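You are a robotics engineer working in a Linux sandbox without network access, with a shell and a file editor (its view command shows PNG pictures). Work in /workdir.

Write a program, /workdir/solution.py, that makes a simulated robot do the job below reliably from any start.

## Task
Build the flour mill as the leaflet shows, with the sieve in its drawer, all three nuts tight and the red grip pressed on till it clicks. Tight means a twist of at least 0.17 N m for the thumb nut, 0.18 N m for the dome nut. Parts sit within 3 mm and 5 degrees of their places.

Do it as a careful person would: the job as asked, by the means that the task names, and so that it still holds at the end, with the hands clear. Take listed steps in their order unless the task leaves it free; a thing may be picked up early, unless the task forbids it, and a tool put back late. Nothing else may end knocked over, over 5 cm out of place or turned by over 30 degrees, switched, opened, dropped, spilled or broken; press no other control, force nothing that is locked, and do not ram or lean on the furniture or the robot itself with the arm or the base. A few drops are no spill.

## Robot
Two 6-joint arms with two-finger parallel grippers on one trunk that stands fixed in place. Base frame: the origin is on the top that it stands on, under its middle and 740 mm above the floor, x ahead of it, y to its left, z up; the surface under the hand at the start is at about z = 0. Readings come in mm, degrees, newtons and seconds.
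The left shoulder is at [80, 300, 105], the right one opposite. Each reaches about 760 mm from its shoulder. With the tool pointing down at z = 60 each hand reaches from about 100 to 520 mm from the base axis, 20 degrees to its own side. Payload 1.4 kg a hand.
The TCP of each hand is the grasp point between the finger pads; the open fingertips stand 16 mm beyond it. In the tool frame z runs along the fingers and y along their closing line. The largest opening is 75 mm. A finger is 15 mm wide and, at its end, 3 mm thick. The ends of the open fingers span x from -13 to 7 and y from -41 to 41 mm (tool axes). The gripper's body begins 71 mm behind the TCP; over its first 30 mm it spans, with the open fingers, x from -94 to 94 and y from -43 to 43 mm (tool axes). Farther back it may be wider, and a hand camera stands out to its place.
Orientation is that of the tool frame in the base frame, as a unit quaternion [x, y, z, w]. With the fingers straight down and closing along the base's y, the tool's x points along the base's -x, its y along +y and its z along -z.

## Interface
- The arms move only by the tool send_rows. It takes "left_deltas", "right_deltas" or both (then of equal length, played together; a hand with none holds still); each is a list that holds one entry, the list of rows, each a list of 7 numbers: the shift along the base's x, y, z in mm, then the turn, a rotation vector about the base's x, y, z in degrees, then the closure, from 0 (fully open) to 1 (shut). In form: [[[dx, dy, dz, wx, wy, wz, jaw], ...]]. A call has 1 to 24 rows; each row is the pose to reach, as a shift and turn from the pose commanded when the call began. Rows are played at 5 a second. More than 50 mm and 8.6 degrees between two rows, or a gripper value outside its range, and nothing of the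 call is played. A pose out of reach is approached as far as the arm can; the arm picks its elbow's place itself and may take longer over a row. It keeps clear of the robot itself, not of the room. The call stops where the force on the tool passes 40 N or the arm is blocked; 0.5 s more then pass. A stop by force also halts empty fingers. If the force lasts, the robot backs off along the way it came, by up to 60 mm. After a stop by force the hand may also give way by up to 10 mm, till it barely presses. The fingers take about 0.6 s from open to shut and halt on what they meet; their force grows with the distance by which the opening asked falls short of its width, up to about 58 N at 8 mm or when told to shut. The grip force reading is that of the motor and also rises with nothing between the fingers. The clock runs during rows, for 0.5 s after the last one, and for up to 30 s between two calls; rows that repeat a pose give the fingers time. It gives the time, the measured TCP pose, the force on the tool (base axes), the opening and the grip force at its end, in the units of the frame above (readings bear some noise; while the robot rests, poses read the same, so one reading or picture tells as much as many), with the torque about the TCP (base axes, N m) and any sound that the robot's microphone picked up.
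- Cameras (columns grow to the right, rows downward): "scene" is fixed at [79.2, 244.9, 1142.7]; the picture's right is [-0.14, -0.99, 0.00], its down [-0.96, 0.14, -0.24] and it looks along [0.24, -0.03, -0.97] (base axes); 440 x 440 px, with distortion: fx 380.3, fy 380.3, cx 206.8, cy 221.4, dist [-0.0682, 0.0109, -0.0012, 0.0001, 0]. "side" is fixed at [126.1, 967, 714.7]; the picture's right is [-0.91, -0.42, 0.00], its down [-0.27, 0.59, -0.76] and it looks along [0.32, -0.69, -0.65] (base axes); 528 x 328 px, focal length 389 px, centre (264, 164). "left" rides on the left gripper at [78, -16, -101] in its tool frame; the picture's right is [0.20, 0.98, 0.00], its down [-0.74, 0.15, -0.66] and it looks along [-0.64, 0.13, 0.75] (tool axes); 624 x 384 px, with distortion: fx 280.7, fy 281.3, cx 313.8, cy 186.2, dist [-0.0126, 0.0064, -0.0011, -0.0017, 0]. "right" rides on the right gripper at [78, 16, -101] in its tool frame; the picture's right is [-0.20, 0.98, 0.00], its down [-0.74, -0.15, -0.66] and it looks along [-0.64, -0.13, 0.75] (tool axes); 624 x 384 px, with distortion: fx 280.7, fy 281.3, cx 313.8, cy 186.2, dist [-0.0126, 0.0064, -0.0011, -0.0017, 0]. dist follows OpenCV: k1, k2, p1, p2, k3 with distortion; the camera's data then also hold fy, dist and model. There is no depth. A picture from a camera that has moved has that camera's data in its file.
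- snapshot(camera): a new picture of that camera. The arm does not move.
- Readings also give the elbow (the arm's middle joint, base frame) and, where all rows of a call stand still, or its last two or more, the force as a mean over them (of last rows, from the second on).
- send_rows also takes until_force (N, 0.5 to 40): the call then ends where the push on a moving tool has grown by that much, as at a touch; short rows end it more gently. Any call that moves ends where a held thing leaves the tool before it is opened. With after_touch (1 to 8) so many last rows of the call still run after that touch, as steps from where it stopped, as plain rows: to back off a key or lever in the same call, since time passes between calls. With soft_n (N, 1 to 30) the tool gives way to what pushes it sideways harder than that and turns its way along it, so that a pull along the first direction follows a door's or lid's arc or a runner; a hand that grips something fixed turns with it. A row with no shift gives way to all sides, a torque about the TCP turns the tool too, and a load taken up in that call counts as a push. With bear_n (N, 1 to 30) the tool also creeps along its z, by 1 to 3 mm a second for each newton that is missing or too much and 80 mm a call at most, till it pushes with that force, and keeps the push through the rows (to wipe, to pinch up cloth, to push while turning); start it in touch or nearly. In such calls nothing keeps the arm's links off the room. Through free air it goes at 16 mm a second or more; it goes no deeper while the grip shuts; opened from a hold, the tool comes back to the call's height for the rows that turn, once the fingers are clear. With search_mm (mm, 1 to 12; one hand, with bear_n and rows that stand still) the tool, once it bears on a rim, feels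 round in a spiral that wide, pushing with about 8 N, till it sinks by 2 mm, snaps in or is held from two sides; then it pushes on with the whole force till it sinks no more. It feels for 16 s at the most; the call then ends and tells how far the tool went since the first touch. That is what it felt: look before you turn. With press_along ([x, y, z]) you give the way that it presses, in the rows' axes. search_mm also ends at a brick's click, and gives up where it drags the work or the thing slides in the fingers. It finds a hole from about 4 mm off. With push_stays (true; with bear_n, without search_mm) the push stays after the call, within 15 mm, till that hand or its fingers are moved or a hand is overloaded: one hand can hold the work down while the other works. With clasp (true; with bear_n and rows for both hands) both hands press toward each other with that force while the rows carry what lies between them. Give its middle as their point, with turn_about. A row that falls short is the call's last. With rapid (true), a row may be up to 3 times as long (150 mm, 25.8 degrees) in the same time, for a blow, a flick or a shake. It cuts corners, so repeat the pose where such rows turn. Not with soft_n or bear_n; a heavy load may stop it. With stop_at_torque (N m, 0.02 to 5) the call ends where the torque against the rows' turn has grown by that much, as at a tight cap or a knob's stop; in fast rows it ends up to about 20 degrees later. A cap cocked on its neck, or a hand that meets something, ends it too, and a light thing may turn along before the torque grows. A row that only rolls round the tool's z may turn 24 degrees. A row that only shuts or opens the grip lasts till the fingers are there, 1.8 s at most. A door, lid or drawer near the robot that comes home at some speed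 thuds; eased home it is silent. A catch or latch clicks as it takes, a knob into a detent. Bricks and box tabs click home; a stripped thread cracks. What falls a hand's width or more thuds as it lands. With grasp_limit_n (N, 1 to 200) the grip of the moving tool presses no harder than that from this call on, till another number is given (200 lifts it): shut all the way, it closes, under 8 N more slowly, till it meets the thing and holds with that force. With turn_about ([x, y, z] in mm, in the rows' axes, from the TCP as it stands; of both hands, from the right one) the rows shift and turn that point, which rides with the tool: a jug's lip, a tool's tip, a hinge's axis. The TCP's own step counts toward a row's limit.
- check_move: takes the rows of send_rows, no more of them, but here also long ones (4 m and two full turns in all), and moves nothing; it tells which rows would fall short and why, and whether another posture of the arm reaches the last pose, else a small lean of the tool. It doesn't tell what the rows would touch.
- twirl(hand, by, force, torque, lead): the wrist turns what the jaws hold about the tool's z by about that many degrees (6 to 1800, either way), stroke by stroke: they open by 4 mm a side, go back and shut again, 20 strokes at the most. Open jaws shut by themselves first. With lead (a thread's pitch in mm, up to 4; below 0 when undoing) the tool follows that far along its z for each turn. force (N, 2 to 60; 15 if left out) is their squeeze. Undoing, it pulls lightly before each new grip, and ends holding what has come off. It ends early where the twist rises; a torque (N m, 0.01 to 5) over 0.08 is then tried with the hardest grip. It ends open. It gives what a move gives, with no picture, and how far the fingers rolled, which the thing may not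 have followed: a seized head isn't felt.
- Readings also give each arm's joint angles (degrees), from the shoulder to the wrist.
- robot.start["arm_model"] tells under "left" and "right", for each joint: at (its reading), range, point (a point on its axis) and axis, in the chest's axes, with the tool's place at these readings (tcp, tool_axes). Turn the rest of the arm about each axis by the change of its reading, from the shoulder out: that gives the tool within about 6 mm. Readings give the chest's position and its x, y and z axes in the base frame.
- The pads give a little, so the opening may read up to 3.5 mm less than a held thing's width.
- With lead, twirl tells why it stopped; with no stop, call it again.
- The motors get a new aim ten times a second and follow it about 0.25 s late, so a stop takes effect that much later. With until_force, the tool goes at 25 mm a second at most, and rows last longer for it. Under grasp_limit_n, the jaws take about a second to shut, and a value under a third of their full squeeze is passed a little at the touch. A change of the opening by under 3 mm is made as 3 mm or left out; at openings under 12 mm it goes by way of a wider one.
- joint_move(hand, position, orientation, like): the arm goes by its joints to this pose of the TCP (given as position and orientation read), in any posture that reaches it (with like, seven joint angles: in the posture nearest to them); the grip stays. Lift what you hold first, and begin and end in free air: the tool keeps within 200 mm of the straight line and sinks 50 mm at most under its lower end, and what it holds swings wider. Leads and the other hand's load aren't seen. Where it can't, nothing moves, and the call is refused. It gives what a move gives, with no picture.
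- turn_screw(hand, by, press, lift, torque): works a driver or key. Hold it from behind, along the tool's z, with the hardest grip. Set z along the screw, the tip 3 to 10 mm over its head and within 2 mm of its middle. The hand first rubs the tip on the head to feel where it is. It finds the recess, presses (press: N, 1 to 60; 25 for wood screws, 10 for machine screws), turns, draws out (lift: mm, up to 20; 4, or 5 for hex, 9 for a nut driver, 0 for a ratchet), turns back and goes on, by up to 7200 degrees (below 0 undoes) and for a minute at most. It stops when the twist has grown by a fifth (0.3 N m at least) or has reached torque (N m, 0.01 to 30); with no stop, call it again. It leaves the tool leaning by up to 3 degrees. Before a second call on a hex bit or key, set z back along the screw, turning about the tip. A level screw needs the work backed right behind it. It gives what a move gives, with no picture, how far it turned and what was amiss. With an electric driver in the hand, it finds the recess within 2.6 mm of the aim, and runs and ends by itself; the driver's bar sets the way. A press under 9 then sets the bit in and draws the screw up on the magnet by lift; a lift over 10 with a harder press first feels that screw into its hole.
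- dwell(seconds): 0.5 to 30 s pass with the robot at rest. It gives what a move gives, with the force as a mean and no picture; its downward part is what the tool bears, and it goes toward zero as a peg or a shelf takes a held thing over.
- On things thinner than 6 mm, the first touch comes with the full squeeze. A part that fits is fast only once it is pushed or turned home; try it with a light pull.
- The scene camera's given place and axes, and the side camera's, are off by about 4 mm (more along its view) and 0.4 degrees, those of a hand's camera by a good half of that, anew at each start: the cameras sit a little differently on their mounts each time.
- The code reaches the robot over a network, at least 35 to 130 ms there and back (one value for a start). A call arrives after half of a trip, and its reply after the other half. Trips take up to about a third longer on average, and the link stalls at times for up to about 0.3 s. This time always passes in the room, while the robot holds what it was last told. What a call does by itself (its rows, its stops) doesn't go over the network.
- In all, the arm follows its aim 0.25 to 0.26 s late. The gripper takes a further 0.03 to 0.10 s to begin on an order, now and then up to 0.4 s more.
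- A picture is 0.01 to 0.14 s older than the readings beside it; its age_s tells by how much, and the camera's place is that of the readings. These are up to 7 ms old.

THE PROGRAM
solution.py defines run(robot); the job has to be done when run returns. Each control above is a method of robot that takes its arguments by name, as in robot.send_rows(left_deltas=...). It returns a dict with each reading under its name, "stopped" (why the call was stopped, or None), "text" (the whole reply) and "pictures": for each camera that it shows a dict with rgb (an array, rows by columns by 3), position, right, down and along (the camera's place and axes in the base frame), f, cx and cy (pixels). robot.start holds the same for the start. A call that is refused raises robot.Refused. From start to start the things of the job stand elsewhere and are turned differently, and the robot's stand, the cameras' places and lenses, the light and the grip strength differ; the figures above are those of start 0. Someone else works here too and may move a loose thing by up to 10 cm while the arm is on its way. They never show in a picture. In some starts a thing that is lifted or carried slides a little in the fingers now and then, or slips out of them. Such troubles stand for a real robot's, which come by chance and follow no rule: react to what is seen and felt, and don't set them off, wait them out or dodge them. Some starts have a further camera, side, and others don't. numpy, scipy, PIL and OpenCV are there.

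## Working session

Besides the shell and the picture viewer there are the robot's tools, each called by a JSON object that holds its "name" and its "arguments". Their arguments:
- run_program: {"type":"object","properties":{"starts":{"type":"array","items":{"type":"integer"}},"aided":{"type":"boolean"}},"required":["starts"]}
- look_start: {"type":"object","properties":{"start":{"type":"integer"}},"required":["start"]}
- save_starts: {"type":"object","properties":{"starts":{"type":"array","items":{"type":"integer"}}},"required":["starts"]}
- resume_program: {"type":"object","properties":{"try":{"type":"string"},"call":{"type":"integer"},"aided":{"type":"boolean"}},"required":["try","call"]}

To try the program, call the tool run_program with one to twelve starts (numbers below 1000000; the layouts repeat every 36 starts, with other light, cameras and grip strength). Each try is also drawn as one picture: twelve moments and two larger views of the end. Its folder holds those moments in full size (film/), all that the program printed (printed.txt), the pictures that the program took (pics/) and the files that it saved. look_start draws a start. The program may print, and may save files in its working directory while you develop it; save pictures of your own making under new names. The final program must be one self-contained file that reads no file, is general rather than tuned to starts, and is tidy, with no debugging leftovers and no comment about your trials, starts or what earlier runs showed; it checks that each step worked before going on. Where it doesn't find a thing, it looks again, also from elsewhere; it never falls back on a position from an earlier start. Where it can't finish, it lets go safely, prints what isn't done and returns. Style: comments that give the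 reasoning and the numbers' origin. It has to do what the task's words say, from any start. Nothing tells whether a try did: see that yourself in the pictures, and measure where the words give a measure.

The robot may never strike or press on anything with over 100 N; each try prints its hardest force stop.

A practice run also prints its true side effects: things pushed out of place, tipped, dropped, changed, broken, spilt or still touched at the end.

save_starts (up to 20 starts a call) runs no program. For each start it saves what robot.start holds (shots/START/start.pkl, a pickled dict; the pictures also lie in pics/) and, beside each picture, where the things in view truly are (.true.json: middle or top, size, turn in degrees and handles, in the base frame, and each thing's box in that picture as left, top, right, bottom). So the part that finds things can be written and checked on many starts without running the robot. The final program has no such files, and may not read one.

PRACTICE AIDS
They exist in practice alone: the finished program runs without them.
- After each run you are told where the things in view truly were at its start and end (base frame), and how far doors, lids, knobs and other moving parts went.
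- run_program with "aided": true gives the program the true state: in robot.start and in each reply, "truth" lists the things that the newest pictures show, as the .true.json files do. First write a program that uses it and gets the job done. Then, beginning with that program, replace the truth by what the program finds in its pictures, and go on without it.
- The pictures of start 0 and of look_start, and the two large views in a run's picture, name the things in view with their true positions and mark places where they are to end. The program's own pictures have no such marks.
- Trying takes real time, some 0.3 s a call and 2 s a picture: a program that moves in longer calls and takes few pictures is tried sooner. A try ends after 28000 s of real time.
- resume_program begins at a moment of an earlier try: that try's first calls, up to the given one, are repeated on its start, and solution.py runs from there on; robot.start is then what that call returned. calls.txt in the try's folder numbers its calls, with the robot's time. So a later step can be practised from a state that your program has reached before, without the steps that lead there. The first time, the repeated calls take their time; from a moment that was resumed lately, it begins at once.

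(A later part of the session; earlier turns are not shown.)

```bash
cd /workdir; cat src/p70_handle.py src/p75_fetch.py src/p95_run.py; cat dev/go.py
```

```text
# ----------------------------------------------------------------------------
# Taking hold of things and carrying them.
# ----------------------------------------------------------------------------

# A hold: where the fingertips go in the thing's frame, which way the fingers lean, the width between
# them, and the least, best and greatest lean. The arm reaches the top of the mill only with the hand
# leaning outward, and a part keeps the lean it was picked with; the camera would meet the table
# beyond some 40 degrees.
Hold = collections.namedtuple("Hold", "point yaws width leans")
HOLDS = {
    # The case is turned by its green seat, with a rod passing between the fingers.
    "case": [Hold((0, 0, 75.0), (-24, -12, 0, 12, 24, 156, 168, 180, 192, 204), 69.4, (20, 20, 20))],
    # The inner finger goes into the sieve and clamps its wall to the drawer's front.
    "drawer": [Hold((0, -65.5, 34), (0, 180), 13.0, (-10, 5, 35))],
    "sieve": [Hold((x, 0, 10), (90, -90), 2.0, (0, 15, 45)) for x in (-42.5, 42.5)]
    + [Hold((0, y, 10), (0, 180), 2.0, (0, 15, 45)) for y in (-51.5, 51.5)],
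    "shaft": [Hold((0, 0, 66), (0,), 11.4, (15, 25, 55))],
    "cone": [Hold((0, 0, 1.8), (0,), 35.4, (10, 35, 45))],
    "ring": [Hold((0, 0, 19), (0,), 60.0, (10, 45, 50))],
    "hopper": [Hold((0, y, 36), (0,), 3.5, (10, 30, 45)) for y in (-42.3, 42.3)],
    "pillar": [Hold((0, 0, 57), (0,), 17.0, (10, 30, 45))],
    "bridge": [Hold((0, 0, 1.8), (0, 180), 30.0, (10, 35, 40))],
    "thumb nut": [Hold((0, 0, 2.2), (0,), 24.0, (10, 30, 40))],
    "bush": [Hold((0, 0, 9), (0,), 28.0, (10, 30, 40))],
    "spacer": [Hold((0, 0, 1.8), (0,), 26.0, (10, 30, 40))],
    "crank": [Hold((0, 0, 1.8), (0, 180, -25, 25, 155, 205), 24.0, (10, 35, 40)),
              Hold((CRANK_PIN_X, 0, 12.0), range(0, 360, 30), 8.0, (10, 30, 45))],
    "dome nut": [Hold((0, 0, 2.5), (0,), 25.0, (10, 35, 40))],
    "grip": [Hold((0, 0, 20), (0,), 31.6, (10, 35, 45))],
}
Grasp = collections.namedtuple("Grasp", "pose width cost")  # the tool's pose in the thing's frame


def leaning(point, yaw, lean):
    """The tool's pose with the fingers leaning toward `yaw` and their lowest corner at the point's
    height, set back so that the point's plumb line runs well inside their faces."""
    axes = rz(yaw) @ ry(-lean) @ FINGERS_DOWN
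    back = float(np.clip(FINGER_FRONT - lean / 8, 2.8, FINGER_FRONT))
    corners = np.array([(FINGER_FRONT, 0, FINGER_TIP), (-7, 0, FINGER_TIP - 1)]) @ axes.T
    return pose(point - heading(yaw) * back - np.r_[corners[0, :2], corners[:, 2].min()], axes)


def grasps(kind, any_lean=False):
    """The grasps that may serve on the mill; a thing that is only moved aside may be taken at any lean."""
    return [Grasp(leaning(hold.point, yaw, lean), hold.width, abs(lean - hold.leans[1]) / 10)
            for hold in HOLDS[kind] for yaw in hold.yaws
            for lean in (range(-40, 61, 5) if any_lean else range(hold.leans[0], hold.leans[2] + 1, 5))]


def spins(kind):
    """The turns about its axis that leave a thing looking the same."""
    return range(0, 360, 15) if kind in ROUND else (0, 180) if kind in ("bridge", "sieve") else (0,)


def spun(angle):
    return upright(0, 0, 0, angle)


def lifted(T, height):
    return shifted(T, UP * height)


def opened(width, play):
    return min(FULL_OPENING, width + 2 * play)


def joint_cost(arm, poses):
    """0 for poses that the arm takes with ease, more near the ends of its joints, infinite beyond.
    Plans leave 3 degrees for what is learnt on the way."""
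    qs = [arm.joints_for(T) for T in poses]
    room = min(joint_room(q) for q in qs)
    if room < (1 if arm.held else 3):
        return math.inf, qs
    return max(0, 12 - room) / 4 + (abs(qs[0][5]) + abs(qs[0][4])) / 90, qs


def gap_cost(gap):
    return math.inf if gap < 2.5 else max(0.0, 12 - gap) ** 2 / 20


def cheapest(choices, extra):
    """Of (cost, choice) pairs the one that is cheapest with extra(choice) added, which is slow to find."""
    best = (math.inf, None)
    for cost, choice in sorted(choices, key=lambda item: item[0]):
        if cost >= best[0]:
            break
        cost += extra(choice)
        if cost < best[0]:
            best = (cost, choice)
    return best


PICK_HEIGHTS = (0, 15, 35)


def plan_pick(space, kind, T, grasp):
    """The cost of taking a thing at T with this grasp, and the spin at which that is."""
    choices = []
    for spin in (spins(kind) if kind in ROUND else (0,)):
        cost, qs = joint_cost(space.arm, [lifted(T @ spun(spin) @ grasp.pose, h) for h in PICK_HEIGHTS])
        choices.append((cost, (spin, qs)))
    opening, leeway = opened(grasp.width, 8), space.arm.world.leeway
    cost, choice = cheapest(choices, lambda c: gap_cost(min(space.gap(q, opening, tips=False) for q in c[1]) + leeway))
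    return cost, choice and choice[0]


def settle(arm, goal, point, sideways, up=1.0, tries=6):
    """Bring a point of the tool to where it is at the goal pose. The joints stick and then slip by
    about a millimetre, so this takes a few pushes."""
    lag = (arm.aim - arm.read)[:3, 3]
    for attempt in range(tries):
        if norm((arm.aim - arm.read)[:3, 3] - lag) > 7:  # more than friction explains: something is in the way
            break
        miss = carry(goal, point) - carry(arm.pose, point)
        askew = norm(difference(goal, arm.pose)[3:])
        landed = attempt > 1 and -2 < miss[2] < 0  # the fingertips may be on the table already
        if norm(miss[:2]) < sideways and (abs(miss[2]) < up or landed) and askew < 1.5:
            return True
        # Small turns are left alone: correcting them would set more joints slipping.
        arm.push(goal if askew > 1.0 else shifted(arm.pose, miss * (1.0 if attempt < 3 else 0.7)))
    return False


def reach_for(arm, thing, grasp, spin, heights):
    """Bring the open fingers down round a thing, measuring it from above and again from each of the heights."""
    def goal(height=0.0):
        return lifted(thing.pose @ spun(spin) @ grasp.pose, height)

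    world = arm.world
    arm.grip(opened(grasp.width, 8))
    space, qs = Space(arm), {height: arm.joints_for(goal(height)) for height in (60, 48)}
    top = next((h for h, q in qs.items() if joint_room(q) > 3 and space.gap(q, arm.width) > 6), PICK_HEIGHTS[-1])
    arm.travel(goal(top))
    if not world.look(arm, thing):
        arm.move(goal(top - 10))
        # A thing that the search has found at the same place again is there, though it shows badly.
        if not world.look(arm, thing) and not thing.misses(thing.place):
            raise Lost(thing)
    for height in heights:
        if arm.move(goal(height), step=10, until_force=14):
            raise Trouble(f"the fingers met something over the {thing.kind}")
        world.look(arm, thing, extra=1)
    settle(arm, goal(), (FINGER_FRONT, 0, FINGER_TIP), 1.2, 0.7)


def shut_on(arm, thing, grasp, spin=0):
    width = arm.grip(0)
    if abs(width - grasp.width + 1) > min(4, grasp.width * 0.6 + 1) or width < grasp.width / 2:
        arm.grip(opened(grasp.width, 8))
        raise Lost(thing, "is not between the fingers")
    thing.local = thing.local @ spun(spin)
    thing.hand_to(arm.tool)
    arm.held, arm.clasp = thing, width


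def take_hold(arm, thing, grasp, spin):
    arm.world.other(arm).park()
    reach_for(arm, thing, grasp, spin, (22, 3))
    shut_on(arm, thing, grasp, spin)
    centre_in_fingers(arm, thing, grasp)
    arm.world.look(arm, thing, extra=0)


def pick(arm, thing, grasp, spin):
    """Take a thing up from where it stands, and see how it then hangs in the fingers."""
    take_hold(arm, thing, grasp, spin)
    arm.withdraw(30)
    for _ in range(3):
        thing.loosen([0.3, 0.3, 0.3, 1.0, 1.0, 0.5])
        arm.world.look(arm, thing, extra=0)
        if thing.place[2] > 25:
            return
        arm.withdraw(36 - thing.place[2])


def centre_in_fingers(arm, thing, grasp):
    """Shutting moves the thing to the middle between the fingers and squares it to their faces."""
    belief = thing.belief
    to_thing = adjoint(inverse(thing.local))
    free = to_thing @ np.diag([0.3, 4.0, 0.3, 3.0, 0.5, 3.0])
    belief.cov[thing.rows, thing.rows] += free @ free.T
    link = adjoint(thing.local) @ belief.link(thing, arm.tool)
    miss = difference(inverse(thing.local @ grasp.pose), np.eye(4))
    weight = np.diag(np.array([0, 1 / 0.3, 0, 1 / 0.6, 0, 0 if thing.kind in ROUND else 1 / 0.8]) ** 2)
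    if thing.kind in ROUND:  # only its axis is squared, which leans in the tool's frame
        about = np.r_[0, 0, 0, np.cross(thing.local[:3, 2], (0, 1, 0))]
        weight[3, 3] = 0
        weight += np.outer(about, about) / 0.6 ** 2
    belief.learn(link, weight, weight @ miss)


def put_down(arm, thing, T):
    """Stand the held thing on the table at T."""
    world = arm.world

    def goal(height):
        return lifted(T @ inverse(thing.local), height)

    arm.travel(goal(30))
    world.look(arm, thing)
    arm.move(goal(4), step=8)
    arm.push(goal(0), step=3)
    arm.glide(lifted(arm.aim, -5), 3)
    place, yaw = thing.place, yaw_of(thing.pose)
    arm.release(7)
    thing.put(None, upright(*place[:2], 0, yaw), lying(thing.kind, 2, 3))
    arm.withdraw(45)
    if not world.look(arm, thing):
        raise Lost(thing, "does not stand where it was put")
# ----------------------------------------------------------------------------
# Getting a part into a hand, by way of a free spot if need be.
# ----------------------------------------------------------------------------

ELBOW_ROOM = Body([tube(85, 0, 0, 60, "room")], 12.0)


def best_pick(space, kind, T, choices):
    """Of (cost, grasp, ...) choices the cheapest for taking a thing at T: its cost, spin and the choice."""
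    found = {}

    def extra(n):
        cost, found[n] = plan_pick(space, kind, T, choices[n][1])
        return cost

    cost, n = cheapest([(choice[0], n) for n, choice in enumerate(choices)], extra)
    return (cost, None, None) if n is None else (cost, found[n], choices[n])


def reach_cost(arm, kind, T, grasp):
    """What the joints alone say of a grasp on a thing at T, with a round thing facing the arm."""
    if kind in ROUND:
        T = pose(T[:3, 3], rz(arm.radial(T[:3, 3])))
    return joint_cost(arm, [T @ grasp.pose, lifted(T @ grasp.pose, PICK_HEIGHTS[-1])])[0]


def free_spots(world, thing, reserved):
    """(cost, pose), best first, for places where the thing would stand well clear of all else. They
    lie where the kit lay, so they are on the table for sure."""
    body, spots = body_of(thing.kind), []
    space = Space(world.builder, [thing], reserved, alone=True)
    for x, y in itertools.product(range(130, 510, 20), range(-400, 620, 20)):
        far = [norm((x, y) - arm.origin[:2, 3]) for arm in (world.builder, world.helper)]
        if min(far) < 185 or far[0] > 570:
            continue
        for yaw in (0,) if thing.kind in ROUND else range(0, 360, 30):
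            T = upright(x, y, 0, yaw) @ pose(-body.middle * (1, 1, 0))
            if (carry(T, body.points[::5])[:, :2] @ world.field[:, :2].T + world.field[:, 2]).max() < 5:
                gap = space.gap_of(body, T, 45.0)
                if gap < -body.reach / 3:
                    break
                if gap > 12:
                    spots.append(((45 - gap) / 8 + abs(far[0] - 330) / 100, T))
    return sorted(spots, key=lambda spot: spot[0])


def best_spot(world, thing, carriers, wanted, reserved):
    """Where to put a thing, and by which of the (cost, arm, grasp, ...) carriers, so that the building
    arm can then take it by one of the wanted grasps. Failing that, any spot is a step on the way."""
    kind, builder, choices = thing.kind, world.builder, []
    spaces = {arm: Space(arm, [thing], alone=True) for arm in world.arms.values()}
    for cost, T in free_spots(world, thing, reserved):
        carrying = sorted((c[0] + reach_cost(c[1], kind, T, c[2]), n) for n, c in enumerate(carriers))
        if carrying[0][0] < math.inf:
            taking = min([40] + [g.cost + reach_cost(builder, kind, T, g) for g in wanted])
            choices += [(cost + more + taking, cost, T, carriers[n]) for more, n in carrying[:3] if more < math.inf]
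        if sum(choice[0] < 30 for choice in choices) > 300:
            break
    best = (math.inf, None, None)
    for n, (least, cost, T, carrier) in enumerate(sorted(choices, key=lambda choice: choice[0])[:400]):
        if best[0] < least + n / 10:  # the longer the search, the more it settles for
            break
        putting, spin = plan_pick(spaces[carrier[1]], kind, T, carrier[2])
        cost += carrier[0] + putting
        if cost < best[0]:
            cost += min(40, best_pick(spaces[builder], kind, T, [(g.cost, g) for g in wanted])[0])
            best = (cost, T @ spun(spin), carrier) if cost < best[0] else best
    if best[1] is None:
        raise Trouble(f"no free spot for the {kind}")
    world.note("spot", kind, best[2][1].side, best[1][:2, 3], round(yaw_of(best[1])), round(best[0], 1))
    return best[1:]


def carriers_of(world, thing, without=()):
    """Some different ways to take a thing up, as (cost, arm, grasp, spin)."""
    carriers = []
    for any_lean, arm in itertools.product((False, True), world.arms.values()):
        space = Space(arm, [thing, *without], alone=True)
        choices = [(g.cost / 2, g) for g in grasps(thing.kind, any_lean)]
        for _ in range(0 if any_lean and any(carrier[0] < 5 for carrier in carriers) else 4):
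            cost, spin, choice = best_pick(space, thing.kind, thing.pose, choices)
            if choice is None:
                break
            carriers.append((cost + 2 * (arm is not world.builder), arm, choice[1], spin))
            choices = [c for c in choices if norm(difference(c[1].pose, choice[1].pose)) > 12]
    return carriers


def easy_grasps(kind):
    return [grasp for grasp in grasps(kind) if grasp.cost < 0.6]


def relay(world, thing, wanted, reserved=(), patience=2):
    """Move a thing to a free spot, with either arm. If its neighbours hem it in, they go first."""
    carriers = carriers_of(world, thing)
    near = sorted((t for t in world.loose() if t is not thing),
                  key=lambda t: body_of(t.kind).gap(t.pose, body_of(thing.kind), thing.pose, 150.0))[:4]
    if not carriers and patience and near and carriers_of(world, thing, near):
        neighbour = next((t for t in near if carriers_of(world, thing, [t])), near[0])
        relay(world, neighbour, easy_grasps(neighbour.kind), [*reserved, (ELBOW_ROOM, thing.pose)], patience - 1)
        return relay(world, thing, wanted, reserved, patience - 1)
    if not carriers:
        raise Trouble(f"neither hand gets at the {thing.kind}")
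    T, (_, arm, grasp, spin) = best_spot(world, thing, carriers, wanted, reserved)
    pick(arm, thing, grasp, spin)
    return put_down(arm, thing, T)


def grasp_of(arm):
    """The grasp that an arm truly has on what it holds."""
    return Grasp(inverse(arm.held.local), arm.clasp, 0)


def set_aside(arm):
    thing = arm.held
    put_down(arm, thing, best_spot(arm.world, thing, [(0, arm, grasp_of(arm))], [], ())[0])


def ways_to_take(world, thing, plan):
    """The cheapest way to take a thing by a grasp that also serves at its goal, as (cost, arm, spin,
    grasp), and the grasps that would serve the building arm. plan(space, grasp) tells that cost."""
    ways, wanted = [], []
    for arm in (world.builder, world.helper):
        space = Space(arm, [thing], alone=True)
        choices = [(g.cost + plan(space, g), g) for g in grasps(thing.kind)]
        cost, spin, choice = best_pick(space, thing.kind, thing.pose, choices)
        ways.append((cost + 2 * (arm is not world.builder), arm, spin, choice and choice[1]))
        if arm is world.builder:
            wanted = [g._replace(cost=cost) for cost, g in sorted(choices, key=lambda c: c[0])[:8] if cost < math.inf]
    return min(ways, key=lambda way: way[0]), wanted


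def fetch(world, thing, plan):
    """Get a thing into a hand, by a grasp that also serves at its goal. Returns that arm."""
    arm = world.holder(thing)
    if arm and plan(Space(arm, [thing]), grasp_of(arm)) < math.inf:
        return arm
    if arm:
        set_aside(arm)
    for relays in range(3):
        (cost, arm, spin, grasp), wanted = ways_to_take(world, thing, plan)
        world.note("way", thing.kind, round(cost, 1), arm.side, grasp and round(180 - lean_of(grasp.pose)), [round(g.cost, 1) for g in wanted[:1]])
        # A grasp that is very cramped where the thing lies is worse than moving the thing once.
        if cost < (wanted[0].cost + 12 if wanted and not relays else math.inf):
            pick(arm, thing, grasp, spin)
            return arm
        if not wanted:
            break
        relay(world, thing, wanted)
    raise Trouble(f"no grasp takes the {thing.kind} to its place")
# ----------------------------------------------------------------------------
# The job.
# ----------------------------------------------------------------------------


ATTEMPTS = 7


def steps(world):
    """The leaflet's steps in their order, as (what it is, how it is done)."""
    part = functools.partial
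    yield "finding the parts", survey
    yield "the sieve", part(fit_part, thing=world.the("sieve"), seat=SIEVE_SEAT)
    yield "the drawer", fit_drawer
    unused = list(world.things)
    for seat in STACK[:STACK.index(CRANK_SEAT)]:
        thing = next(t for t in unused if t.kind == seat.kind)
        unused.remove(thing)
        yield f"the {seat.kind}", part(fit_part, thing=thing, seat=seat)
        if seat.pitch:
            yield f"tightening the {seat.kind}", part(tighten_thumb_nut, nut=thing, seat=seat)
    yield "the crank", fit_crank
    yield "the dome nut", part(fit_part, thing=world.the("dome nut"), seat=DOME_SEAT)
    yield "tightening the dome nut", tighten_dome_nut
    yield "pointing the crank", point_crank
    yield "the grip", fit_grip
    yield "pointing the crank again", point_crank


def recover(world, trouble):
    """Get the empty hands clear, and find again what was lost."""
    for arm in world.arms.values():
        if not arm.held and norm(arm.joints.read - PARKED[arm.side]) > 8:
            with contextlib.suppress(Trouble):
                arm.release(6)
                arm.withdraw(45)
    if isinstance(trouble, Lost):
        thing = trouble.thing
        thing.missed.append(thing.place)
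        if thing.parent is None or thing.parent.kind == "rack":
            if not search(world, thing):
                show(world, thing, True)


def insist(world, step):
    """Do a step, trying again where it goes wrong."""
    for attempt in range(ATTEMPTS):
        world.leeway = min(attempt, 3)
        try:
            return step(world)
        except Trouble as trouble:
            if attempt == ATTEMPTS - 1:
                raise
            print(f"Trying again: {trouble}.")
            world.note("TROUBLE", trouble)
            with contextlib.suppress(Trouble):
                recover(world, trouble)


def run(robot):
    world = World(robot)
    todo = list(steps(world))
    try:
        while todo:
            insist(world, todo[0][1])
            del todo[0]
        print("The mill is built.")
    except Trouble as trouble:
        print(f"Giving up: {trouble}. Not done: {', '.join(name for name, _ in todo)}.")
    for arm in world.arms.values():
        with contextlib.suppress(Trouble):
            if arm.held:
                set_aside(arm)
        with contextlib.suppress(Trouble):
            arm.park()
"""dev runner: the real steps, with logs and checkpoints"""
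from h import *
import h
def truths(w,kinds=None):
    L=[(tpose(t),t) for t in getattr(w.robot,'truth',[]) or []]
    case=[T for (k,T),t in L if k=='case']
    if case: w.true_case=case[0]
    C=getattr(w,'true_case',None); out=[]
    for (k,T),t in L:
        if k in SHAPES and (kinds is None or k in kinds):
            if C is not None and k!='case' and norm((T-C)[:2,3])<100: D=inverse(C)@T; out.append(f"{k} rel({D[0,3]:.0f},{D[1,3]:.0f},{t['foot_top_z'][0]:.0f}) y{yaw_of(D):.0f} t{t.get('tilt')}")
            elif kinds: out.append(f"{k} at {t['centre']} y{t['yaw']} t{t.get('tilt')}")
    return '; '.join(out)
_insist=insist
def run(robot,ck=None,stop=None):
    watchdog(3000)
    if ck:
        N[0],(w,i)=pickle.load(open(ck,'rb')); w.robot=Tap(robot)
        for t in w.things: t.solids=SHAPES[t.kind]
        for s,a in w.arms.items(): a.note(read_pose(robot.start,s))
    else: w=World(Tap(robot)); i=0
    todo=list(steps(w))
    def note(self,*a):
        if a[0] in('offer','\nview'): return
        log('  *',*a)
        if a[0]=='TROUBLE': log('    in',' '.join(f'{f.name}' for f in traceback.extract_tb(a[1].__traceback__)[1:]),'| truth:',truths(w,[getattr(a[1],'thing',w.things[0]).kind]))
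    World.note=note
    try:
        for i in range(i,len(todo)):
            name,step=todo[i]; log(f'=== {i} {name}'); c0=time.process_time()
            insist(w,step)
            kind=[k for k in SHAPES if name.endswith(k)]
            log(f"--- done {name} t={w.robot.last['time']:.0f} cpu {time.process_time()-c0:.0f} | {truths(w,kind+['case'])}")
            checkpoint((w,i+1),w,f'{i+1:02d}')
            if stop is not None and i>=stop: break
        else: log('BUILT')
    except Trouble as e: log('GAVE UP',e,'in',' '.join(f.name for f in traceback.extract_tb(e.__traceback__)[1:]))
    except Exception: log('CRASH',traceback.format_exc())
    else:
        for a in w.arms.values():
            with contextlib.suppress(Trouble): a.park()
    w.robot.snapshot(camera='scene'); log('END',truths(w),f"t={w.robot.last['time']:.0f} cpu {time.process_time():.0f} real {time.time()-T0:.0f}")
```

```bash
cd /workdir; cat src/p40_vision.py
```

```text
# ----------------------------------------------------------------------------
# Seeing. A thing is measured by fitting the edges of its model to a picture.
# ----------------------------------------------------------------------------

# Each material's tone (see Picture) less that of the table, and its spread, from pictures of the kit.
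TONES = {
    "black": ((-1.05, -0.18, -0.33), (0.35, 0.11, 0.12)),
    "brass": ((-0.25, 0.28, 0.72), (0.42, 0.15, 0.24)),
    "brown": ((-0.48, 0.38, 0.12), (0.35, 0.07, 0.10)),
    "copper": ((-0.50, 0.86, 0.39), (0.30, 0.11, 0.14)),
    "cream": ((0.18, -0.17, -0.24), (0.26, 0.055, 0.07)),
    "glint": ((0.20, -0.12, -0.20), (0.60, 0.10, 0.14)),
    "green": ((-0.68, -0.70, -0.07), (0.33, 0.18, 0.12)),
    "grey": ((-0.60, -0.13, -0.23), (0.28, 0.10, 0.12)),
    "mesh": ((0.04, -0.26, -0.37), (0.22, 0.06, 0.07)),
    "paper": ((0.25, -0.20, -0.22), (0.25, 0.06, 0.08)),
    "red": ((-0.62, 1.15, -0.17), (0.33, 0.24, 0.15)),
    "white": ((0.25, -0.24, -0.32), (0.40, 0.07, 0.07)),
    "wood": ((-0.17, 0.16, 0.11), (0.25, 0.05, 0.07)),
}
TONE_MIX = np.array([(0.25, 0.5, 0.25), (2.0, -2.0, 0), (0, 1.5, -1.5)], np.float32).T


def sample(image, pixels):
    """The image's values at a two-dimensional array of pixels."""
    return cv2.remap(image, pixels.astype(np.float32), None, cv2.INTER_LINEAR, borderMode=cv2.BORDER_REPLICATE)


def edge_grain(tone, faint):
    """At each pixel the edge direction's double angle, as a vector of length 0 (flat) to 1 (sharp)."""
    gx, gy = cv2.Sobel(tone, -1, 1, 0) / 8, cv2.Sobel(tone, -1, 0, 1) / 8
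    xx, yy, xy = (np.einsum("ijk,ijk->ij", a, b) for a, b in ((gx, gx), (gy, gy), (gx, gy)))
    return np.dstack([xx - yy, 2 * xy]) / (xx + yy + faint ** 2)[..., None]


class Picture:
    """One picture with its lens; `reported` is the camera's pose as the robot gives it."""

    def __init__(self, data):
        self.rgb = np.ascontiguousarray(data["rgb"], np.uint8)
        axes = np.c_[data["right"], data["down"], data["along"]]
        self.reported = pose(data["position"], Rotation.from_matrix(axes).as_matrix())
        self.focal = np.array([data["f"], data.get("fy", data["f"])], float)
        self.centre = np.array([data["cx"], data["cy"]], float)
        self.dist = np.array(data.get("dist", np.zeros(5)), float)
        self.size = np.array(self.rgb.shape[1::-1])
        # Log colour turns shading into an offset. Brightness comes first; the two colour
        # differences are stretched because they mark a part's outline better than shadows do.
        self.light = cv2.GaussianBlur(self.rgb.astype(np.float32), (0, 0), 0.6) + 20
        self.tone = np.log(self.light) @ TONE_MIX
        self.table = np.zeros(3, np.float32)

    def project(self, points):
        """Pixels of points given in the camera's frame."""
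        depth = np.maximum(points[..., 2], 1e-3)
        x, y = np.clip(points[..., 0] / depth, -2, 2), np.clip(points[..., 1] / depth, -2, 2)
        k1, k2, p1, p2, k3 = self.dist.tolist()
        r2 = x * x + y * y
        g = 1 + r2 * (k1 + r2 * (k2 + r2 * k3))
        u = x * g + 2 * p1 * x * y + p2 * (r2 + 2 * x * x)
        v = y * g + p1 * (r2 + 2 * y * y) + 2 * p2 * x * y
        return np.stack([u, v], -1) * self.focal + self.centre

    def rays(self, pixels):
        """Directions, in the camera's frame, in which these pixels look."""
        K = np.array([[self.focal[0], 0, self.centre[0]], [0, self.focal[1], self.centre[1]], [0, 0, 1]])
        flat = cv2.undistortPoints(np.asarray(pixels, float).reshape(-1, 1, 2), K, self.dist)[:, 0]
        return unit(np.c_[flat, np.ones(len(flat))])

    def inside(self, pixels, margin=1):
        return ((pixels >= margin) & (pixels <= self.size - 1 - margin)).all(-1)

    @functools.lru_cache(maxsize=24)  # a map takes 1 to 2 MB, so only the latest are kept
    def grain(self, blur):
        if not blur:
            return edge_grain(self.tone, 0.04)  # the table's wood has slopes up to 0.03
        # Blurring spreads a thin edge out; the factor restores its height.
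        return cv2.GaussianBlur(self.grain(0), (0, 0), blur) * math.hypot(1, blur / 1.3)

    @functools.lru_cache(maxsize=64)
    def likeness(self, colour, blur):
        """At each pixel, from 0 to 1, how much it looks like this material."""
        if blur:
            return cv2.GaussianBlur(self.likeness(colour, 0), (0, 0), blur)
        if colour == "mirror":  # it has no colour of its own, but it glitters
            return norm(self.grain(0), axis=2) * self.likeness("glint", 0)
        mean, spread = np.array(TONES[colour], np.float32)
        off = (self.tone - self.table - mean) / spread
        return 1 / (1 + np.square(np.einsum("ijk,ijk->ij", off, off) / 6))

    def nearest_edges(self, pixels, normals, reach):
        """How far along each normal the best edge lies, and how clear it is (0 to 1)."""
        steps = np.arange(-reach - 1, reach + 1.01, 0.5)
        line = pixels[:, None] + normals[:, None] * steps[:, None]
        along = (normals @ [[0, 1], [-1, 0]])[:, None]
        # The logarithm would shift a blurred edge toward its dark side, so here it is made linear.
        light = sum(sample(self.light, line + along * k) for k in (-1, 0, 1))
        tone = light / light.mean(1, keepdims=True) @ TONE_MIX
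        slope, steps = norm(tone[:, 4:] - tone[:, :-4], axis=2) / 2, steps[2:-2]
        peak = np.zeros(slope.shape, bool)
        peak[:, 1:-1] = (slope[:, 1:-1] >= slope[:, 2:]) & (slope[:, 1:-1] > slope[:, :-2])
        liking = np.minimum(slope, 0.25) * np.exp(-0.5 * (steps / (0.6 * reach)) ** 2)
        i, j = np.arange(len(pixels)), (peak * liking).argmax(1).clip(1, len(steps) - 2)
        a, b, c = slope[i, j - 1], slope[i, j], slope[i, j + 1]
        offset = steps[j] + 0.25 * (a - c) / np.minimum(a - 2 * b + c, -1e-6)
        return offset * peak[i, j], peak[i, j] * b * b / (b * b + 0.06 ** 2)


class Sight:
    """How solids at a pose should show in a picture: points on their edges, on their faces and
    just outside them, all in the solids' own frame. `others` are (solids, pose) that may hide them."""

    def __init__(self, picture, eye, solids, T, others):
        self.picture, self.view = picture, inverse(eye) @ T
        self.eye = inverse(self.view)[:3, 3]
        self.bodies = [(solids, np.eye(4))] + [(s, inverse(T) @ other) for s, other in others]
        drawn = [s for s in solids if s.drawn]
        self.pixel = norm(self.eye - drawn[0].middle) / picture.focal[0]  # mm a pixel
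        edges = [s.edges(self.eye, min(6.0, 2.5 * self.pixel)) for s in drawn]
        points, tangents = (np.vstack(e) for e in zip(*edges))
        keep = (carry(self.view, points)[:, 2] > 20) & picture.inside(self.pixels(points), 3)
        if keep.any():
            keep[keep] = self.unhidden(points[keep])
        self.points, pixels = points[keep], self.pixels(points[keep])
        self.normals = unit(self.pixels(self.points + 0.1 * tangents[keep]) - pixels) @ [[0, 1], [-1, 0]]
        self.faces = None

    def unhidden(self, points):
        """Points that are in the open, and not so near a hiding thing's rim as to be mixed up with it."""
        rays = points - self.eye
        far = norm(rays, axis=1)
        free = cast(self.bodies, self.eye, unit(rays))[0] > far - 1.0
        for aside in np.vstack([self.view[:2, :3], -self.view[:2, :3]]) * 2.0 * self.pixel:
            free[free] = cast(self.bodies[1:], self.eye, unit(rays[free] + aside))[0] > far[free] - 6.0
        return free

    def contrasts(self):
        """1 for edge points with different materials on their two sides, less for creases in one."""
        pixels = self.pixels(self.points)
        sides = [cast(self.bodies, self.eye, self.picture.rays(pixels + k * self.normals) @ self.view[:3, :3])[2]
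                 for k in (-1.5, 1.5)]
        return np.where((sides[0] == sides[1]) & (sides[0] != ""), 0.3, 1.0)

    def pixels(self, points, nudge=None):
        return self.picture.project(carry(self.view if nudge is None else nudged(self.view, nudge), points))

    def slopes(self, points):
        """How the points' pixels move as the solids are nudged: points by 2 by 6."""
        moves = np.zeros((7, len(points), 3))
        moves[1:4], moves[4:] = np.eye(3)[:, None], np.cross(np.radians(np.eye(3))[:, None], points)
        pixels = self.pixels(points + moves / 100)
        return np.moveaxis(pixels[1:] - pixels[0], 0, 2) * 100

    def paint(self):
        """For each material, points that should show it and points close by that should not."""
        if self.faces is None:
            pixels = self.pixels(self.points)
            step = max(1.0, math.sqrt(np.prod(np.ptp(pixels, axis=0) + 1)) / 18)
            u, v = (np.arange(a - 3 * step, b + 3 * step, step) for a, b in zip(pixels.min(0), pixels.max(0)))
            grid = np.stack(np.meshgrid(u, v), -1).reshape(-1, 2)
            rays = self.picture.rays(grid) @ self.view[:3, :3]
            depth, owner, colour = cast(self.bodies, self.eye, rays)
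            own, seen = owner == 0, self.picture.inside(grid)
            self.faces = []
            for name in sorted(set(colour[own & seen]) & set(TONES)):
                on = own & seen & (colour == name)
                near = cv2.dilate(on.reshape(len(v), -1).astype(np.uint8), np.ones((5, 5))).ravel() > 0
                off = near & seen & (colour != name) & (depth > np.median(depth[on]) - 40)
                points = self.eye + rays * np.where(on, depth, np.median(depth[on]))[:, None]
                self.faces.append((name, points[on], points[off], on.sum() / (own & seen).sum()))
        return self.faces

    def scores(self, place, blur):
        """Edge and colour agreement of many trial poses; place(points) gives their pixels in each."""
        some = slice(None, None, len(self.points) // 120 + 1)
        nx, ny = self.normals[some].T
        grain = sample(self.picture.grain(blur), place(self.points[some]))
        edge = (grain * np.c_[nx * nx - ny * ny, 2 * nx * ny]).sum(2).mean(1)
        fill = np.zeros(len(edge))
        for name, on, off, share in self.paint():
            likeness = self.picture.likeness(name, blur)
            fill += share * sample(likeness, place(on[::len(on) // 50 + 1])).mean(1)
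            if len(off) > 5:
                fill -= share * sample(likeness, place(off[::len(off) // 40 + 1])).mean(1)
        return edge, fill

    def modes(self, cov):
        """The covariance as nudges of one sigma each, sorted by how many pixels they move the outline."""
        values, vectors = np.linalg.eigh(cov)
        root = vectors * np.sqrt(np.maximum(values, 1e-12))
        moves = self.slopes(self.points[::len(self.points) // 30 + 1]).reshape(-1, 6) @ root
        _, sizes, mix = np.linalg.svd(moves / math.sqrt(len(moves) / 2), full_matrices=False)
        return root @ mix.T, sizes

    def search(self, cov, random):
        """The nudge, within some three sigma, that agrees best with the picture: trials are strewn
        widely on a blurred picture, then ever closer round the best ones on sharper ones."""
        modes, sizes = self.modes(cov)
        if sizes[0] < 0.8:
            return np.zeros(6)
        blur = 4.0 if sizes[0] > 16 else 2.0 if sizes[0] > 4 else 1.0
        count = int(np.clip(12 * np.prod(np.maximum(1, sizes / blur)), 200, 4000))
        trials = random.normal(size=(count, 6)) * 1.4 * (sizes > 0.3)
        trials[0] = 0
        for spread in (2.0 * blur, 1.2 * blur, 0.6 * blur, 0.6, None):
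            edge, fill = self.scores(lambda p: self.pixels(p) + np.moveaxis(self.slopes(p) @ modes @ trials.T, 2, 0),
                                     blur)
            best = trials[np.argsort(0.006 * np.square(trials).sum(1) - edge - fill)[:12]]
            if spread is None:
                return modes @ best[0]
            blur = max(1.0, blur / 2)
            width = np.minimum(0.7, spread / np.maximum(sizes, 1e-6)) * (sizes > 0.3)
            trials = np.vstack([best, np.repeat(best, 20, axis=0) + random.normal(size=(240, 6)) * width])


Fit = collections.namedtuple("Fit", "nudge weight pull edge fill count surprise score good")


def fit(picture, eye, solids, T, others, cov, random):
    """Measure solids that should be at pose T, give or take a nudge of covariance cov.
    Returns None if they can't be in view."""
    sight = Sight(picture, eye, solids, T, others)
    if len(sight.points) < 12:
        return None
    nudge = sight.search(cov, random)
    if nudge.any():
        sight = Sight(picture, eye, solids, nudged(T, nudge), others)
        if len(sight.points) < 12:
            return None
    first = nudge
    slopes = (sight.slopes(sight.points) * sight.normals[..., None]).sum(1)
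    for reach in (3.0, 2.5, 2.0, 2.0):
        offset, clear = picture.nearest_edges(sight.pixels(sight.points, nudge - first), sight.normals, reach)
        # Edges are found to 0.4 pixels, but neighbours err together, so each counts as for 0.7.
        weights = clear / (1 + np.square(offset / (0.3 * reach))) / 0.7 ** 2
        weight = slopes.T @ (slopes * weights[:, None])
        pull = slopes.T @ (weights * offset) + weight @ nudge
        nudge = cov @ np.linalg.solve(np.eye(6) + weight @ cov, pull)
    fill = sight.scores(lambda p: sight.pixels(p, nudge - first)[None], 1.0)[1][0]
    share = sum(face[3] for face in sight.paint())
    edge = np.average(clear * np.exp(-0.5 * np.square(offset / 0.8)), weights=sight.contrasts())
    # However many edge points there are, the model's own errors leave a quarter of a pixel. And as its
    # size may be 0.3 mm off, the size of its image tells the distance only roughly.
    middle = sight.points.mean(0)
    centre, far = adjoint(pose(middle)), np.r_[middle - sight.eye, 0, 0, 0]
    far *= 0.3 / norm(sight.points - middle, axis=1).mean()
    floor = centre @ (np.diag(np.square([0.25 * sight.pixel] * 3 + [0.1] * 3)) + np.outer(far, far)) @ centre.T
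    if solids[0].colour == "paper":  # a folded card has no exact shape
        floor *= 25
    damping = np.linalg.inv(np.eye(6) + weight @ floor)
    fill = fill / share if share > 0.3 else None
    surprise = nudge @ np.linalg.solve(cov + floor, nudge)
    # In the hand's shadow a pale part takes on the table's colour, so many clear edges count alone.
    sure = edge > (0.4 if solids[0].colour in ("cream", "white") else 0.57) and len(sight.points) > 70
    least = 0.32 if solids[0].colour == "mirror" else 0.42  # a mirror's outline is faint in places
    good = bool(surprise < 36 and (sure or edge > least and (fill is None or fill > 0.12)))
    return Fit(nudge, damping @ weight, damping @ pull, edge, fill, len(sight.points), surprise,
               edge + 0.3 * (fill or 0), good)
```

```bash
cd /workdir; cat src/p80_fit.py; cat dev/h.py
```

```text
# ----------------------------------------------------------------------------
# Lowering parts into their places.
# ----------------------------------------------------------------------------

# A seat: the height of a part's foot when it is home and its place there, in the frame of what it goes
# on; the heights at which that foot meets something that it has to slip over or into; how far above
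# the seat it may be let go; and for a nut how far it has to be screwed down, and the thread's pitch.
Seat = collections.namedtuple("Seat", "kind z gates x y on drop thread pitch", defaults=(0, 0, "case", 0, 0, 0))
SHAFT_FOOT = 64.8
SHAFT_TOP, SHOULDER_TOP = SHAFT_FOOT + SHAFT_LENGTH, SHAFT_FOOT + 103
SIEVE_SEAT = Seat("sieve", 24, (46,), y=-8.5, on="drawer", drop=14)
CRANK_SEAT = Seat("crank", SHOULDER_TOP + 9, (SHAFT_TOP,))
DOME_SEAT = Seat("dome nut", SHOULDER_TOP + 20, (SHAFT_TOP,), thread=8, pitch=1.25)
GRIP_SEAT = Seat("grip", 9, (CRANK_PIN_TOP,), x=CRANK_PIN_X, on="crank", thread=2)
DROOP = pose(UP, ry(8))  # till it is clamped, the crank's weight tips it in the play of its hole
NUT_SEATS = [Seat("thumb nut", 156, (ROD_TOP,), x=x, thread=6, pitch=1.0) for x in (ROD_X, -ROD_X)]
STACK = [
    Seat("shaft", SHAFT_FOOT, (BEARING_TOP,)),
    Seat("cone", 86.8, (SHAFT_TOP, SHOULDER_TOP), drop=32),
    Seat("ring", DECK, (SHAFT_TOP, 81.3), drop=2),
    Seat("hopper", 94, (SHAFT_TOP, 102)),
    *(Seat("pillar", DECK, (ROD_TOP,), x=x, drop=16) for x in (ROD_X, -ROD_X)),
    Seat("bridge", 146, (SHAFT_TOP, ROD_TOP)),
    *NUT_SEATS,
    Seat("bush", 147, (SHAFT_TOP, SHOULDER_TOP, 156)),
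    Seat("spacer", SHOULDER_TOP, (SHAFT_TOP,)),
    CRANK_SEAT, DOME_SEAT, GRIP_SEAT,
]


def seated(seat, spin=0.0, above=0.0):
    return upright(seat.x, seat.y, seat.z + above, spin)


def plan_put(space, seat, base, grasp, turns):
    """The cost of lowering a part with this grasp onto a base at that pose, at the best of the
    (cost, spin) turns; then that spin and the height of letting go."""
    if seat is CRANK_SEAT and abs(grasp.pose[0, 3]) > CRANK_PIN_X / 2:  # held by its pin, it sags
        return math.inf, None, None
    T, top = base @ seated(seat, 0, seat.thread), seat.gates[0] - seat.z - seat.thread + 16
    heights = np.r_[np.arange(top, seat.drop + 8, -16), np.arange(seat.drop, -1, -2 if seat.drop < 30 else -4)]
    choices = [(cost + joint_cost(space.arm, [lifted(T @ spun(spin) @ grasp.pose, h) for h in (top, 0)])[0], spin)
               for cost, spin in turns]
    lowest, leeway = {}, space.arm.world.leeway + 3 * bool(space.arm.held)  # a grasp never turns out quite as planned

    def extra(spin):
        best, least = math.inf, 15.0
        for h in heights:
            # Seated, the fingertips are close over the part below: judge from 3 mm higher.
            q = space.arm.joints_for(lifted(T @ spun(spin) @ grasp.pose, h + 3))
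            least = min(least, space.gap(q, opened(grasp.width, 3)) + leeway if q is not None else 0)
            if gap_cost(least) == math.inf:
                break
            if h <= seat.drop and gap_cost(least) + h / 6 < best:
                best, lowest[spin] = gap_cost(least) + h / 6, h
        return best

    cost, spin = cheapest(choices, extra)
    return cost, spin, lowest.get(spin)


def feel_in(arm, point, along, width, twist=0.0):
    """Bear on with this light force and sweep a spiral across it: a part goes in where it passes its hole.
    The joints' friction takes up the first 3 mm or so of the spiral's radius."""
    centre, about = arm.aim, carry(arm.aim, point)
    across = np.linalg.svd(along[None])[2][1:]
    aims = []
    for k in range(int(22 * width)):
        aim = turned(centre, UP * twist * math.sin(k / 2), about)
        aims.append(arm.pressing(shifted(aim, heading(45 * k)[:2] @ across * (1.5 + k / 4)), point, along))
    arm.send([between(centre, aims[0], 0.5), *aims, arm.pressing(centre, point, along)])


def lower(arm, thing, seat, spin, release):
    """Thread the held part down to its seat, or to so far above it."""
    world = arm.world
    base, shaft = world.the(seat.on), world.the("shaft")
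    end, guides = seat.z + seat.thread + release, [base]
    if SHAFT_TOP in seat.gates:  # the shaft leans by up to a degree in the play of its bearing
        shaft.put(base, seated(STACK[0]), [0.2, 0.2, 0.3, 0.7, 0.7, 0])
        guides.append(shaft)

    def place(z, gate):
        T = base.pose @ upright(seat.x, seat.y, z, spin)
        return pose(carry(shaft.pose, UP * (z - SHAFT_FOOT)), T[:3, :3]) if gate in (SHAFT_TOP, SHOULDER_TOP) else T

    def goal(z, gate):
        return place(z, gate) @ inverse(thing.local)

    def look(*wanted):
        thing.loosen([0.1, 0.1, 0.1, 0.3, 0.3, 0.2])
        world.look(arm, thing, *wanted)
        return any(world.seen[guide] is not False for guide in wanted)

    def enter(gate):
        """A part that stands on the rim sinks by 2 or 3 mm too, as the fingers and the wrist give."""
        passed = max(gate - 6, (gate + end) / 2 - 0.5)
        for attempt in range(3):
            if threaded(world, thing, seat, passed):
                return True
            if attempt:
                arm.move(goal(gate + 6, gate), step=6)
            elif not descend(gate + 5, gate):
                return False
            look(*guides[:1 + (gate == SHAFT_TOP)])
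            # A picture is least sure along its line of sight, so further attempts aim nearer and farther.
            aside = unit((thing.pose - arm.eye.pose)[:3, 3] * (1, 1, 0)) * (0, 1.0, -1.0)[attempt]
            settle(arm, shifted(goal(gate + 2.5, gate), aside), thing.local[:3, 3], 0.6, 1.5)
            world.note("aligned", difference(thing.pose, place(gate, gate)))
            over, sunk = arm.aim, lifted(arm.aim, -4.5 - min(9, gate - end + 2))
            arm.glide(sunk, 1.5)
            world.note("sank to", difference(thing.pose, place(gate, gate)))
            if not threaded(world, thing, seat, passed):
                arm.send(arm.line_to(over, 5) + arm.line_to(lifted(over, -3), 1.5, over))  # the rim has led it aside
                feel_in(arm, thing.local[:3, 3], -3 * UP, 1 + attempt / 3, 0 if thing.kind in ROUND else 2)
                arm.glide(sunk, 2)
                world.note("felt", difference(thing.pose, place(gate, gate)))
        return threaded(world, thing, seat, passed)

    def descend(z, gate):
        """Step by step, since the joints' friction would set off a stop by force that is fine enough.
        If something is in the way, the soft arm bears on it with about half a newton for each mm."""
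        for _ in range(10):
            height = carry(inverse(base.pose), thing.place)[2]
            if height < z + 2 or arm.strain()[2] < -12:
                break
            arm.push(goal(max(z, height - 20), gate), step=7)
        return threaded(world, thing, seat, z + 4.5)

    if not threaded(world, thing, seat, seat.gates[0]):
        arm.travel(goal(seat.gates[0] + 16, None))
        if not look(*guides):
            arm.tool.loosen(3 * SLACK)
            if not look(*guides):
                raise Lost(base)
        settle(arm, goal(seat.gates[0] + 10, seat.gates[0]), thing.local[:3, 3], 4, 5, tries=2)
    if all(map(enter, seat.gates)) and descend(end + 1, seat.gates[-1]):
        short = (goal(end, seat.gates[-1]) - arm.pose)[2, 3]
        arm.glide(lifted(arm.aim, short - (0 if release else 3)), 3)
        look(base)
        world.note("end", difference(thing.pose, place(end, seat.gates[-1])))
        if norm((thing.pose - place(end, seat.gates[-1]))[:2, 3]) < 4.5:
            return
    arm.move(lifted(arm.pose, 10), step=5)
    arm.move(goal(seat.gates[0] + 16, None), step=8)
    thing.loosen([1, 1, 1, 3, 3, 1])
    arm.tool.loosen(2 * SLACK)
    raise Trouble(f"the {thing.kind} does not go on")


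def threaded(world, thing, seat, below):
    """Is the part over its seat, with its foot below that height?"""
    T = inverse(world.the(seat.on).pose) @ thing.pose
    x, y, z = T[:3, 3]
    if thing.kind in TWO_FOLD:  # such a wide part may be down at one end only
        z += 50 * math.sin(math.radians(lean_of(T)))
    return math.hypot(x - seat.x, y - seat.y) < 8 and seat.z - 12 < z < below


def let_go(arm, thing, seat, spin):
    """Open the fingers and look at the part: tells whether it is down on its seat, or on its thread."""
    world = arm.world
    base = world.the(seat.on)
    thing.hand_to(base)
    left, rest = thing.local, seated(seat, spin, seat.thread)
    arm.release(4)

    def expect():
        if seat is CRANK_SEAT:
            thing.put(base, rest @ DROOP, [1.5, 1.5, 0.7, 2, 2, 4])
        else:
            play = 1.2 if seat.gates == (SHAFT_TOP,) else 0.4
            thing.put(base, rest, [play, play, 1.2, 0.7, 0.7, 0 if thing.kind in ROUND else 1.0])

    expect()
    seen = False
    for height in (10, max(25, seat.gates[0] - left[2, 3])):
        arm.withdraw(height)
        seen = seen or world.look(arm, thing, base) or world.seen[thing]
    off = difference(thing.local, rest)
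    world.note("seated", seen, off)
    if not seen and search(world, thing):
        raise Trouble(f"the {thing.kind} has fallen off")
    if not seen:  # it was on its way down and is not on the table: its neighbours hide it
        expect()
        thing.known = True
        return True
    return off[2] < 4 if seat is CRANK_SEAT else off[2] < 2.6 and norm(off[3:5]) < 4


def bring(world, thing, seat, turns=None):
    """Take a part and lower it to its seat at one of the (cost, spin) turns. Returns the arm and spin."""
    base = world.the(seat.on)
    turns = turns or [(0, spin) for spin in spins(thing.kind)]

    def plan(space, grasp):
        return plan_put(space, seat, base.pose, grasp, turns)[0]

    arm = world.holder(thing)
    if threaded(world, thing, seat, seat.gates[0]):  # an earlier attempt has left it part way down
        if not arm:
            (cost, arm, spin, grasp), _ = ways_to_take(world, thing, lambda *_: 0)
            if cost == math.inf:
                raise Trouble(f"neither hand gets at the {thing.kind}")
            take_hold(arm, thing, grasp, spin)
        spin, release = yaw_of(inverse(base.pose) @ thing.pose), seat.drop
        spin = spin - wrap(spin, 180) if thing.kind in TWO_FOLD else spin
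    else:
        arm = fetch(world, thing, plan)
        cost, spin, release = plan_put(Space(arm, [thing]), seat, base.pose, grasp_of(arm), turns)
        if cost == math.inf:
            raise Trouble(f"the {thing.kind} has shifted too far in the fingers")
    try:
        lower(arm, thing, seat, spin, release)
    except Lost as lost:
        if lost.thing is not thing or not threaded(world, thing, seat, seat.gates[0]):
            raise  # else it has only slid down to where it belongs
    return arm, spin


def fit_part(world, thing, seat, turns=None):
    arm, spin = bring(world, thing, seat, turns)
    if not let_go(arm, thing, seat, spin):
        raise Trouble(f"the {thing.kind} is not down")
"""dev harness: logging, overlays, truth, checkpoints"""
import resource,sys,os,time,pickle,json,traceback,glob
sys.path.insert(0,'/workdir/dev')
import mill; from mill import *
from k import watchdog
np.set_printoptions(precision=1,suppress=True,linewidth=170)
KIND={'mill case':'case','flour drawer':'drawer','flour sieve':'sieve','mill shaft':'shaft','grinding cone':'cone','grinding ring':'ring','mill hopper':'hopper','bridge bar':'bridge','bearing bush':'bush','copper spacer':'spacer','crank grip':'grip'}
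LOG=[None]; N=[0]; T0=time.time()
def log(*a):
    if LOG[0] is None: LOG[0]=open('log.txt','w')
    print(*a,file=LOG[0],flush=True)
def tpose(t):
    k=KIND.get(t['name'],t['name']); T=upright(t['centre'][0],t['centre'][1],t['foot_top_z'][0],t['yaw'])
    if k=='drawer': T=T@pose((0,20,0))
    if k=='crank': T=T@pose((-42,0,0))
    return k,T
def from_truth(w,things,grip=None,sig=2.0):
    seen={}
    for t in things:
        k,T=tpose(t)
        if k not in SHAPES: continue
        th=w.all(k)[seen.get(k,0)]; seen[k]=seen.get(k,0)+1; th.put(None,T,lying(k,sig,2)); th.known=True
    s=w.the('shaft').place; ps=sorted((p.place for p in w.all('pillar')),key=lambda p:norm(p-s))
    r=w.the('rack'); r.put(None,upright(ps[0][0],ps[0][1],0,bearing(s-ps[1])-90),lying('rack',sig,2)); r.known=True
    if grip: g=w.the('grip'); g.put(None,upright(*grip),lying('grip',4,0)); g.known=True
def overlay(w,pic,eye,res,z=2):
    im=cv2.resize(pic.rgb[:,:,::-1],None,fx=z,fy=z,interpolation=cv2.INTER_CUBIC)
    for t,ok in res.items():
        if ok is None: continue
        s=Sight(pic,eye,t.solids,t.pose,w.hiders(t))
        for u in s.pixels(s.points): cv2.circle(im,tuple(np.round((u+.5)*z-.5).astype(int)),0 if ok else 1,(255,255,0) if ok else (255,0,255),-1)
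    return im[::-1,::-1].copy()
class Tap:
    """wraps robot: numbers and logs calls"""
    def __init__(s,robot): s.robot=robot; s.start=robot.start; s.Refused=robot.Refused; s.last=robot.start
    def __getattr__(s,name):
        def f(**k):
            N[0]+=1; t0=time.time()
            try: r=getattr(s.robot,name)(**k)
            except s.Refused as e: log(N[0],name,'REFUSED',e); raise
            if 'truth' in r: s.truth=r['truth']
            if name=='snapshot':
                c=k['camera']; os.makedirs('raw',exist_ok=True); pickle.dump({a:b for a,b in r['pictures'][c].items() if a!='rgb'},open(f'raw/{N[0]:04d}_{c}.pkl','wb')); cv2.imwrite(f'raw/{N[0]:04d}_{c}.png',r['pictures'][c]['rgb'][:,:,::-1],[cv2.IMWRITE_PNG_COMPRESSION,1])
            if name=='send_rows':
                h=[x for x in k if x.endswith('_deltas')][0]; rows=k[h][0]; h=h[:-7]
                odd=[l for l in r['text'].split('\n') if not l.startswith(('left_','right_','time','chest','left joints','right joints','truth'))]
                log(N[0],f"t={r['time']:.1f} r{time.time()-t0:.1f}",h[0],len(rows),'d',np.array(rows[-1][:6]),'j%.2f'%rows[-1][6],{a:b for a,b in k.items() if not a.endswith('_deltas')} or '','got',np.array(r[h+'_position'])-s.last[h+'_position'],turn_vector(read_pose(r,h)[:3,:3]@read_pose(s.last,h)[:3,:3].T),'z',r[h+'_position'][2],'w',r[h+'_gripper_width'],r[h+'_grasp_force'],'F',np.array(r.get(h+'_mean force',r[h+'_wrist_force'])),'M',r[h+'_ft_torque'],odd or '',r['stopped'] or '')
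            elif name!='snapshot': log(N[0],name,{a:b for a,b in k.items() if not a.endswith('_deltas')},[l for l in r['text'].split('\n') if not l.startswith(('left_','right_','time','chest','left joints','right joints','truth'))])
            if 'time' in r: s.last=r
            return r
        return f
FITS=[]
def log_fit(self,picture,eye,thing,found,wide):
    link=self.belief.link(thing,eye)
    with open('fits.pkl','ab') as f: pickle.dump(dict(n=N[0],lens=(picture.focal,picture.centre,picture.dist),table=picture.table,eye=eye.pose,kind=thing.kind,T=thing.pose,cov=link@self.belief.cov@link.T,nudge=found.nudge,edge=found.edge,fill=found.fill,good=found.good,wide=wide,others=[(t.kind,t.pose) for t in self.things if t.known and t is not thing],hands=[(a.width,a.pose) for a in self.arms.values()]),f)
    FITS.append(f"{thing.kind}{' WIDE' if wide else ''}{'' if found.good else ' BAD'} n{found.count} e{found.edge:.2f} f{-1 if found.fill is None else found.fill:.2f} s{found.surprise:.0f} d{norm(found.nudge[:3]):.1f}")
World.log_fit=log_fit
_look=World.look; _snap=World.snapshot
def snap(self,arm=None): self.lastpic=_snap(self,arm); return self.lastpic
def look(self,arm,*wanted,**k):
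    FITS.clear(); t=time.time(); res=_look(self,arm,*wanted,**k)
    log(N[0],'look',f'{time.time()-t:.1f}s',' | '.join(FITS))
    if SAVE[0]: os.makedirs('ov',exist_ok=True); cv2.imwrite(f'ov/{N[0]:04d}.jpg',overlay(self,self.lastpic,arm.eye.pose,self.seen),[1,88])
    return res
SAVE=[True]
World.look=look; World.snapshot=snap
def checkpoint(obj,w,name):
    r,p=w.robot,getattr(w,'lastpic',None); w.robot=None; w.lastpic=None
    pickle.dump((N[0],obj),open(f'ck_{name}.pkl','wb')); w.robot=r; log('== checkpoint',name,'call',N[0],f'real {time.time()-T0:.0f}s',resource.getrusage(0).ru_maxrss//1024,'MB')
def restore(path,robot):
    watchdog(1500); N[0],w=pickle.load(open(path,'rb')); w.robot=Tap(robot)
    for t in w.things: t.solids=SHAPES[t.kind]
    return w.robot,w

def versus(w,*kinds):
    """estimate against truth for things in the newest pictures"""
    for t in getattr(w.robot,'truth',[]):
        k,T=tpose(t)
        if k in kinds:
            th=min(w.all(k),key=lambda x:norm(x.place-T[:3,3])); log('   truth',k,t['centre'],t['foot_top_z'],'yaw',t['yaw'],'tilt',t.get('tilt'),'| est',th.place,'yaw %.1f lean %.1f'%(yaw_of(th.pose),lean_of(th.pose)))
World.note=lambda self,*a: log('  *',*a)

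def refind(w,t):
    """dev: take the thing's place from the truth"""
    w.robot.snapshot(camera='scene'); L=[tpose(x) for x in w.robot.truth]; others=[o for o in w.all(t.kind) if o is not t]
    L=[T for k,T in L if k==t.kind and all(norm(o.place-T[:3,3])>10 for o in others)]
    t.put(None,L[0],lying(t.kind,2,2)); t.known=True; log('refound',t.kind,t.place)
def fetch(w,a,t,g):
    for i in range(2):
        c,spin=plan_pick(Space(a,[t]),t.kind,t.pose,g)
        try: return pick(a,t,g,spin)
        except Trouble as e: log('TROUBLE',e); a.move(lifted(a.pose,60)); refind(w,t)
    raise Trouble('fetch')
def sync(w,robot):
    for s,a in w.arms.items():
        a.note(read_pose(robot.start,s)); a.aim=a.read; a.width=a.opening=robot.start[s+'_gripper_width']
def tr(w,name,near=None):
    L=[t for t in w.robot.truth if t['name']==name]
    return min(L,key=lambda t:-t['centre'][2]) if L else None
```

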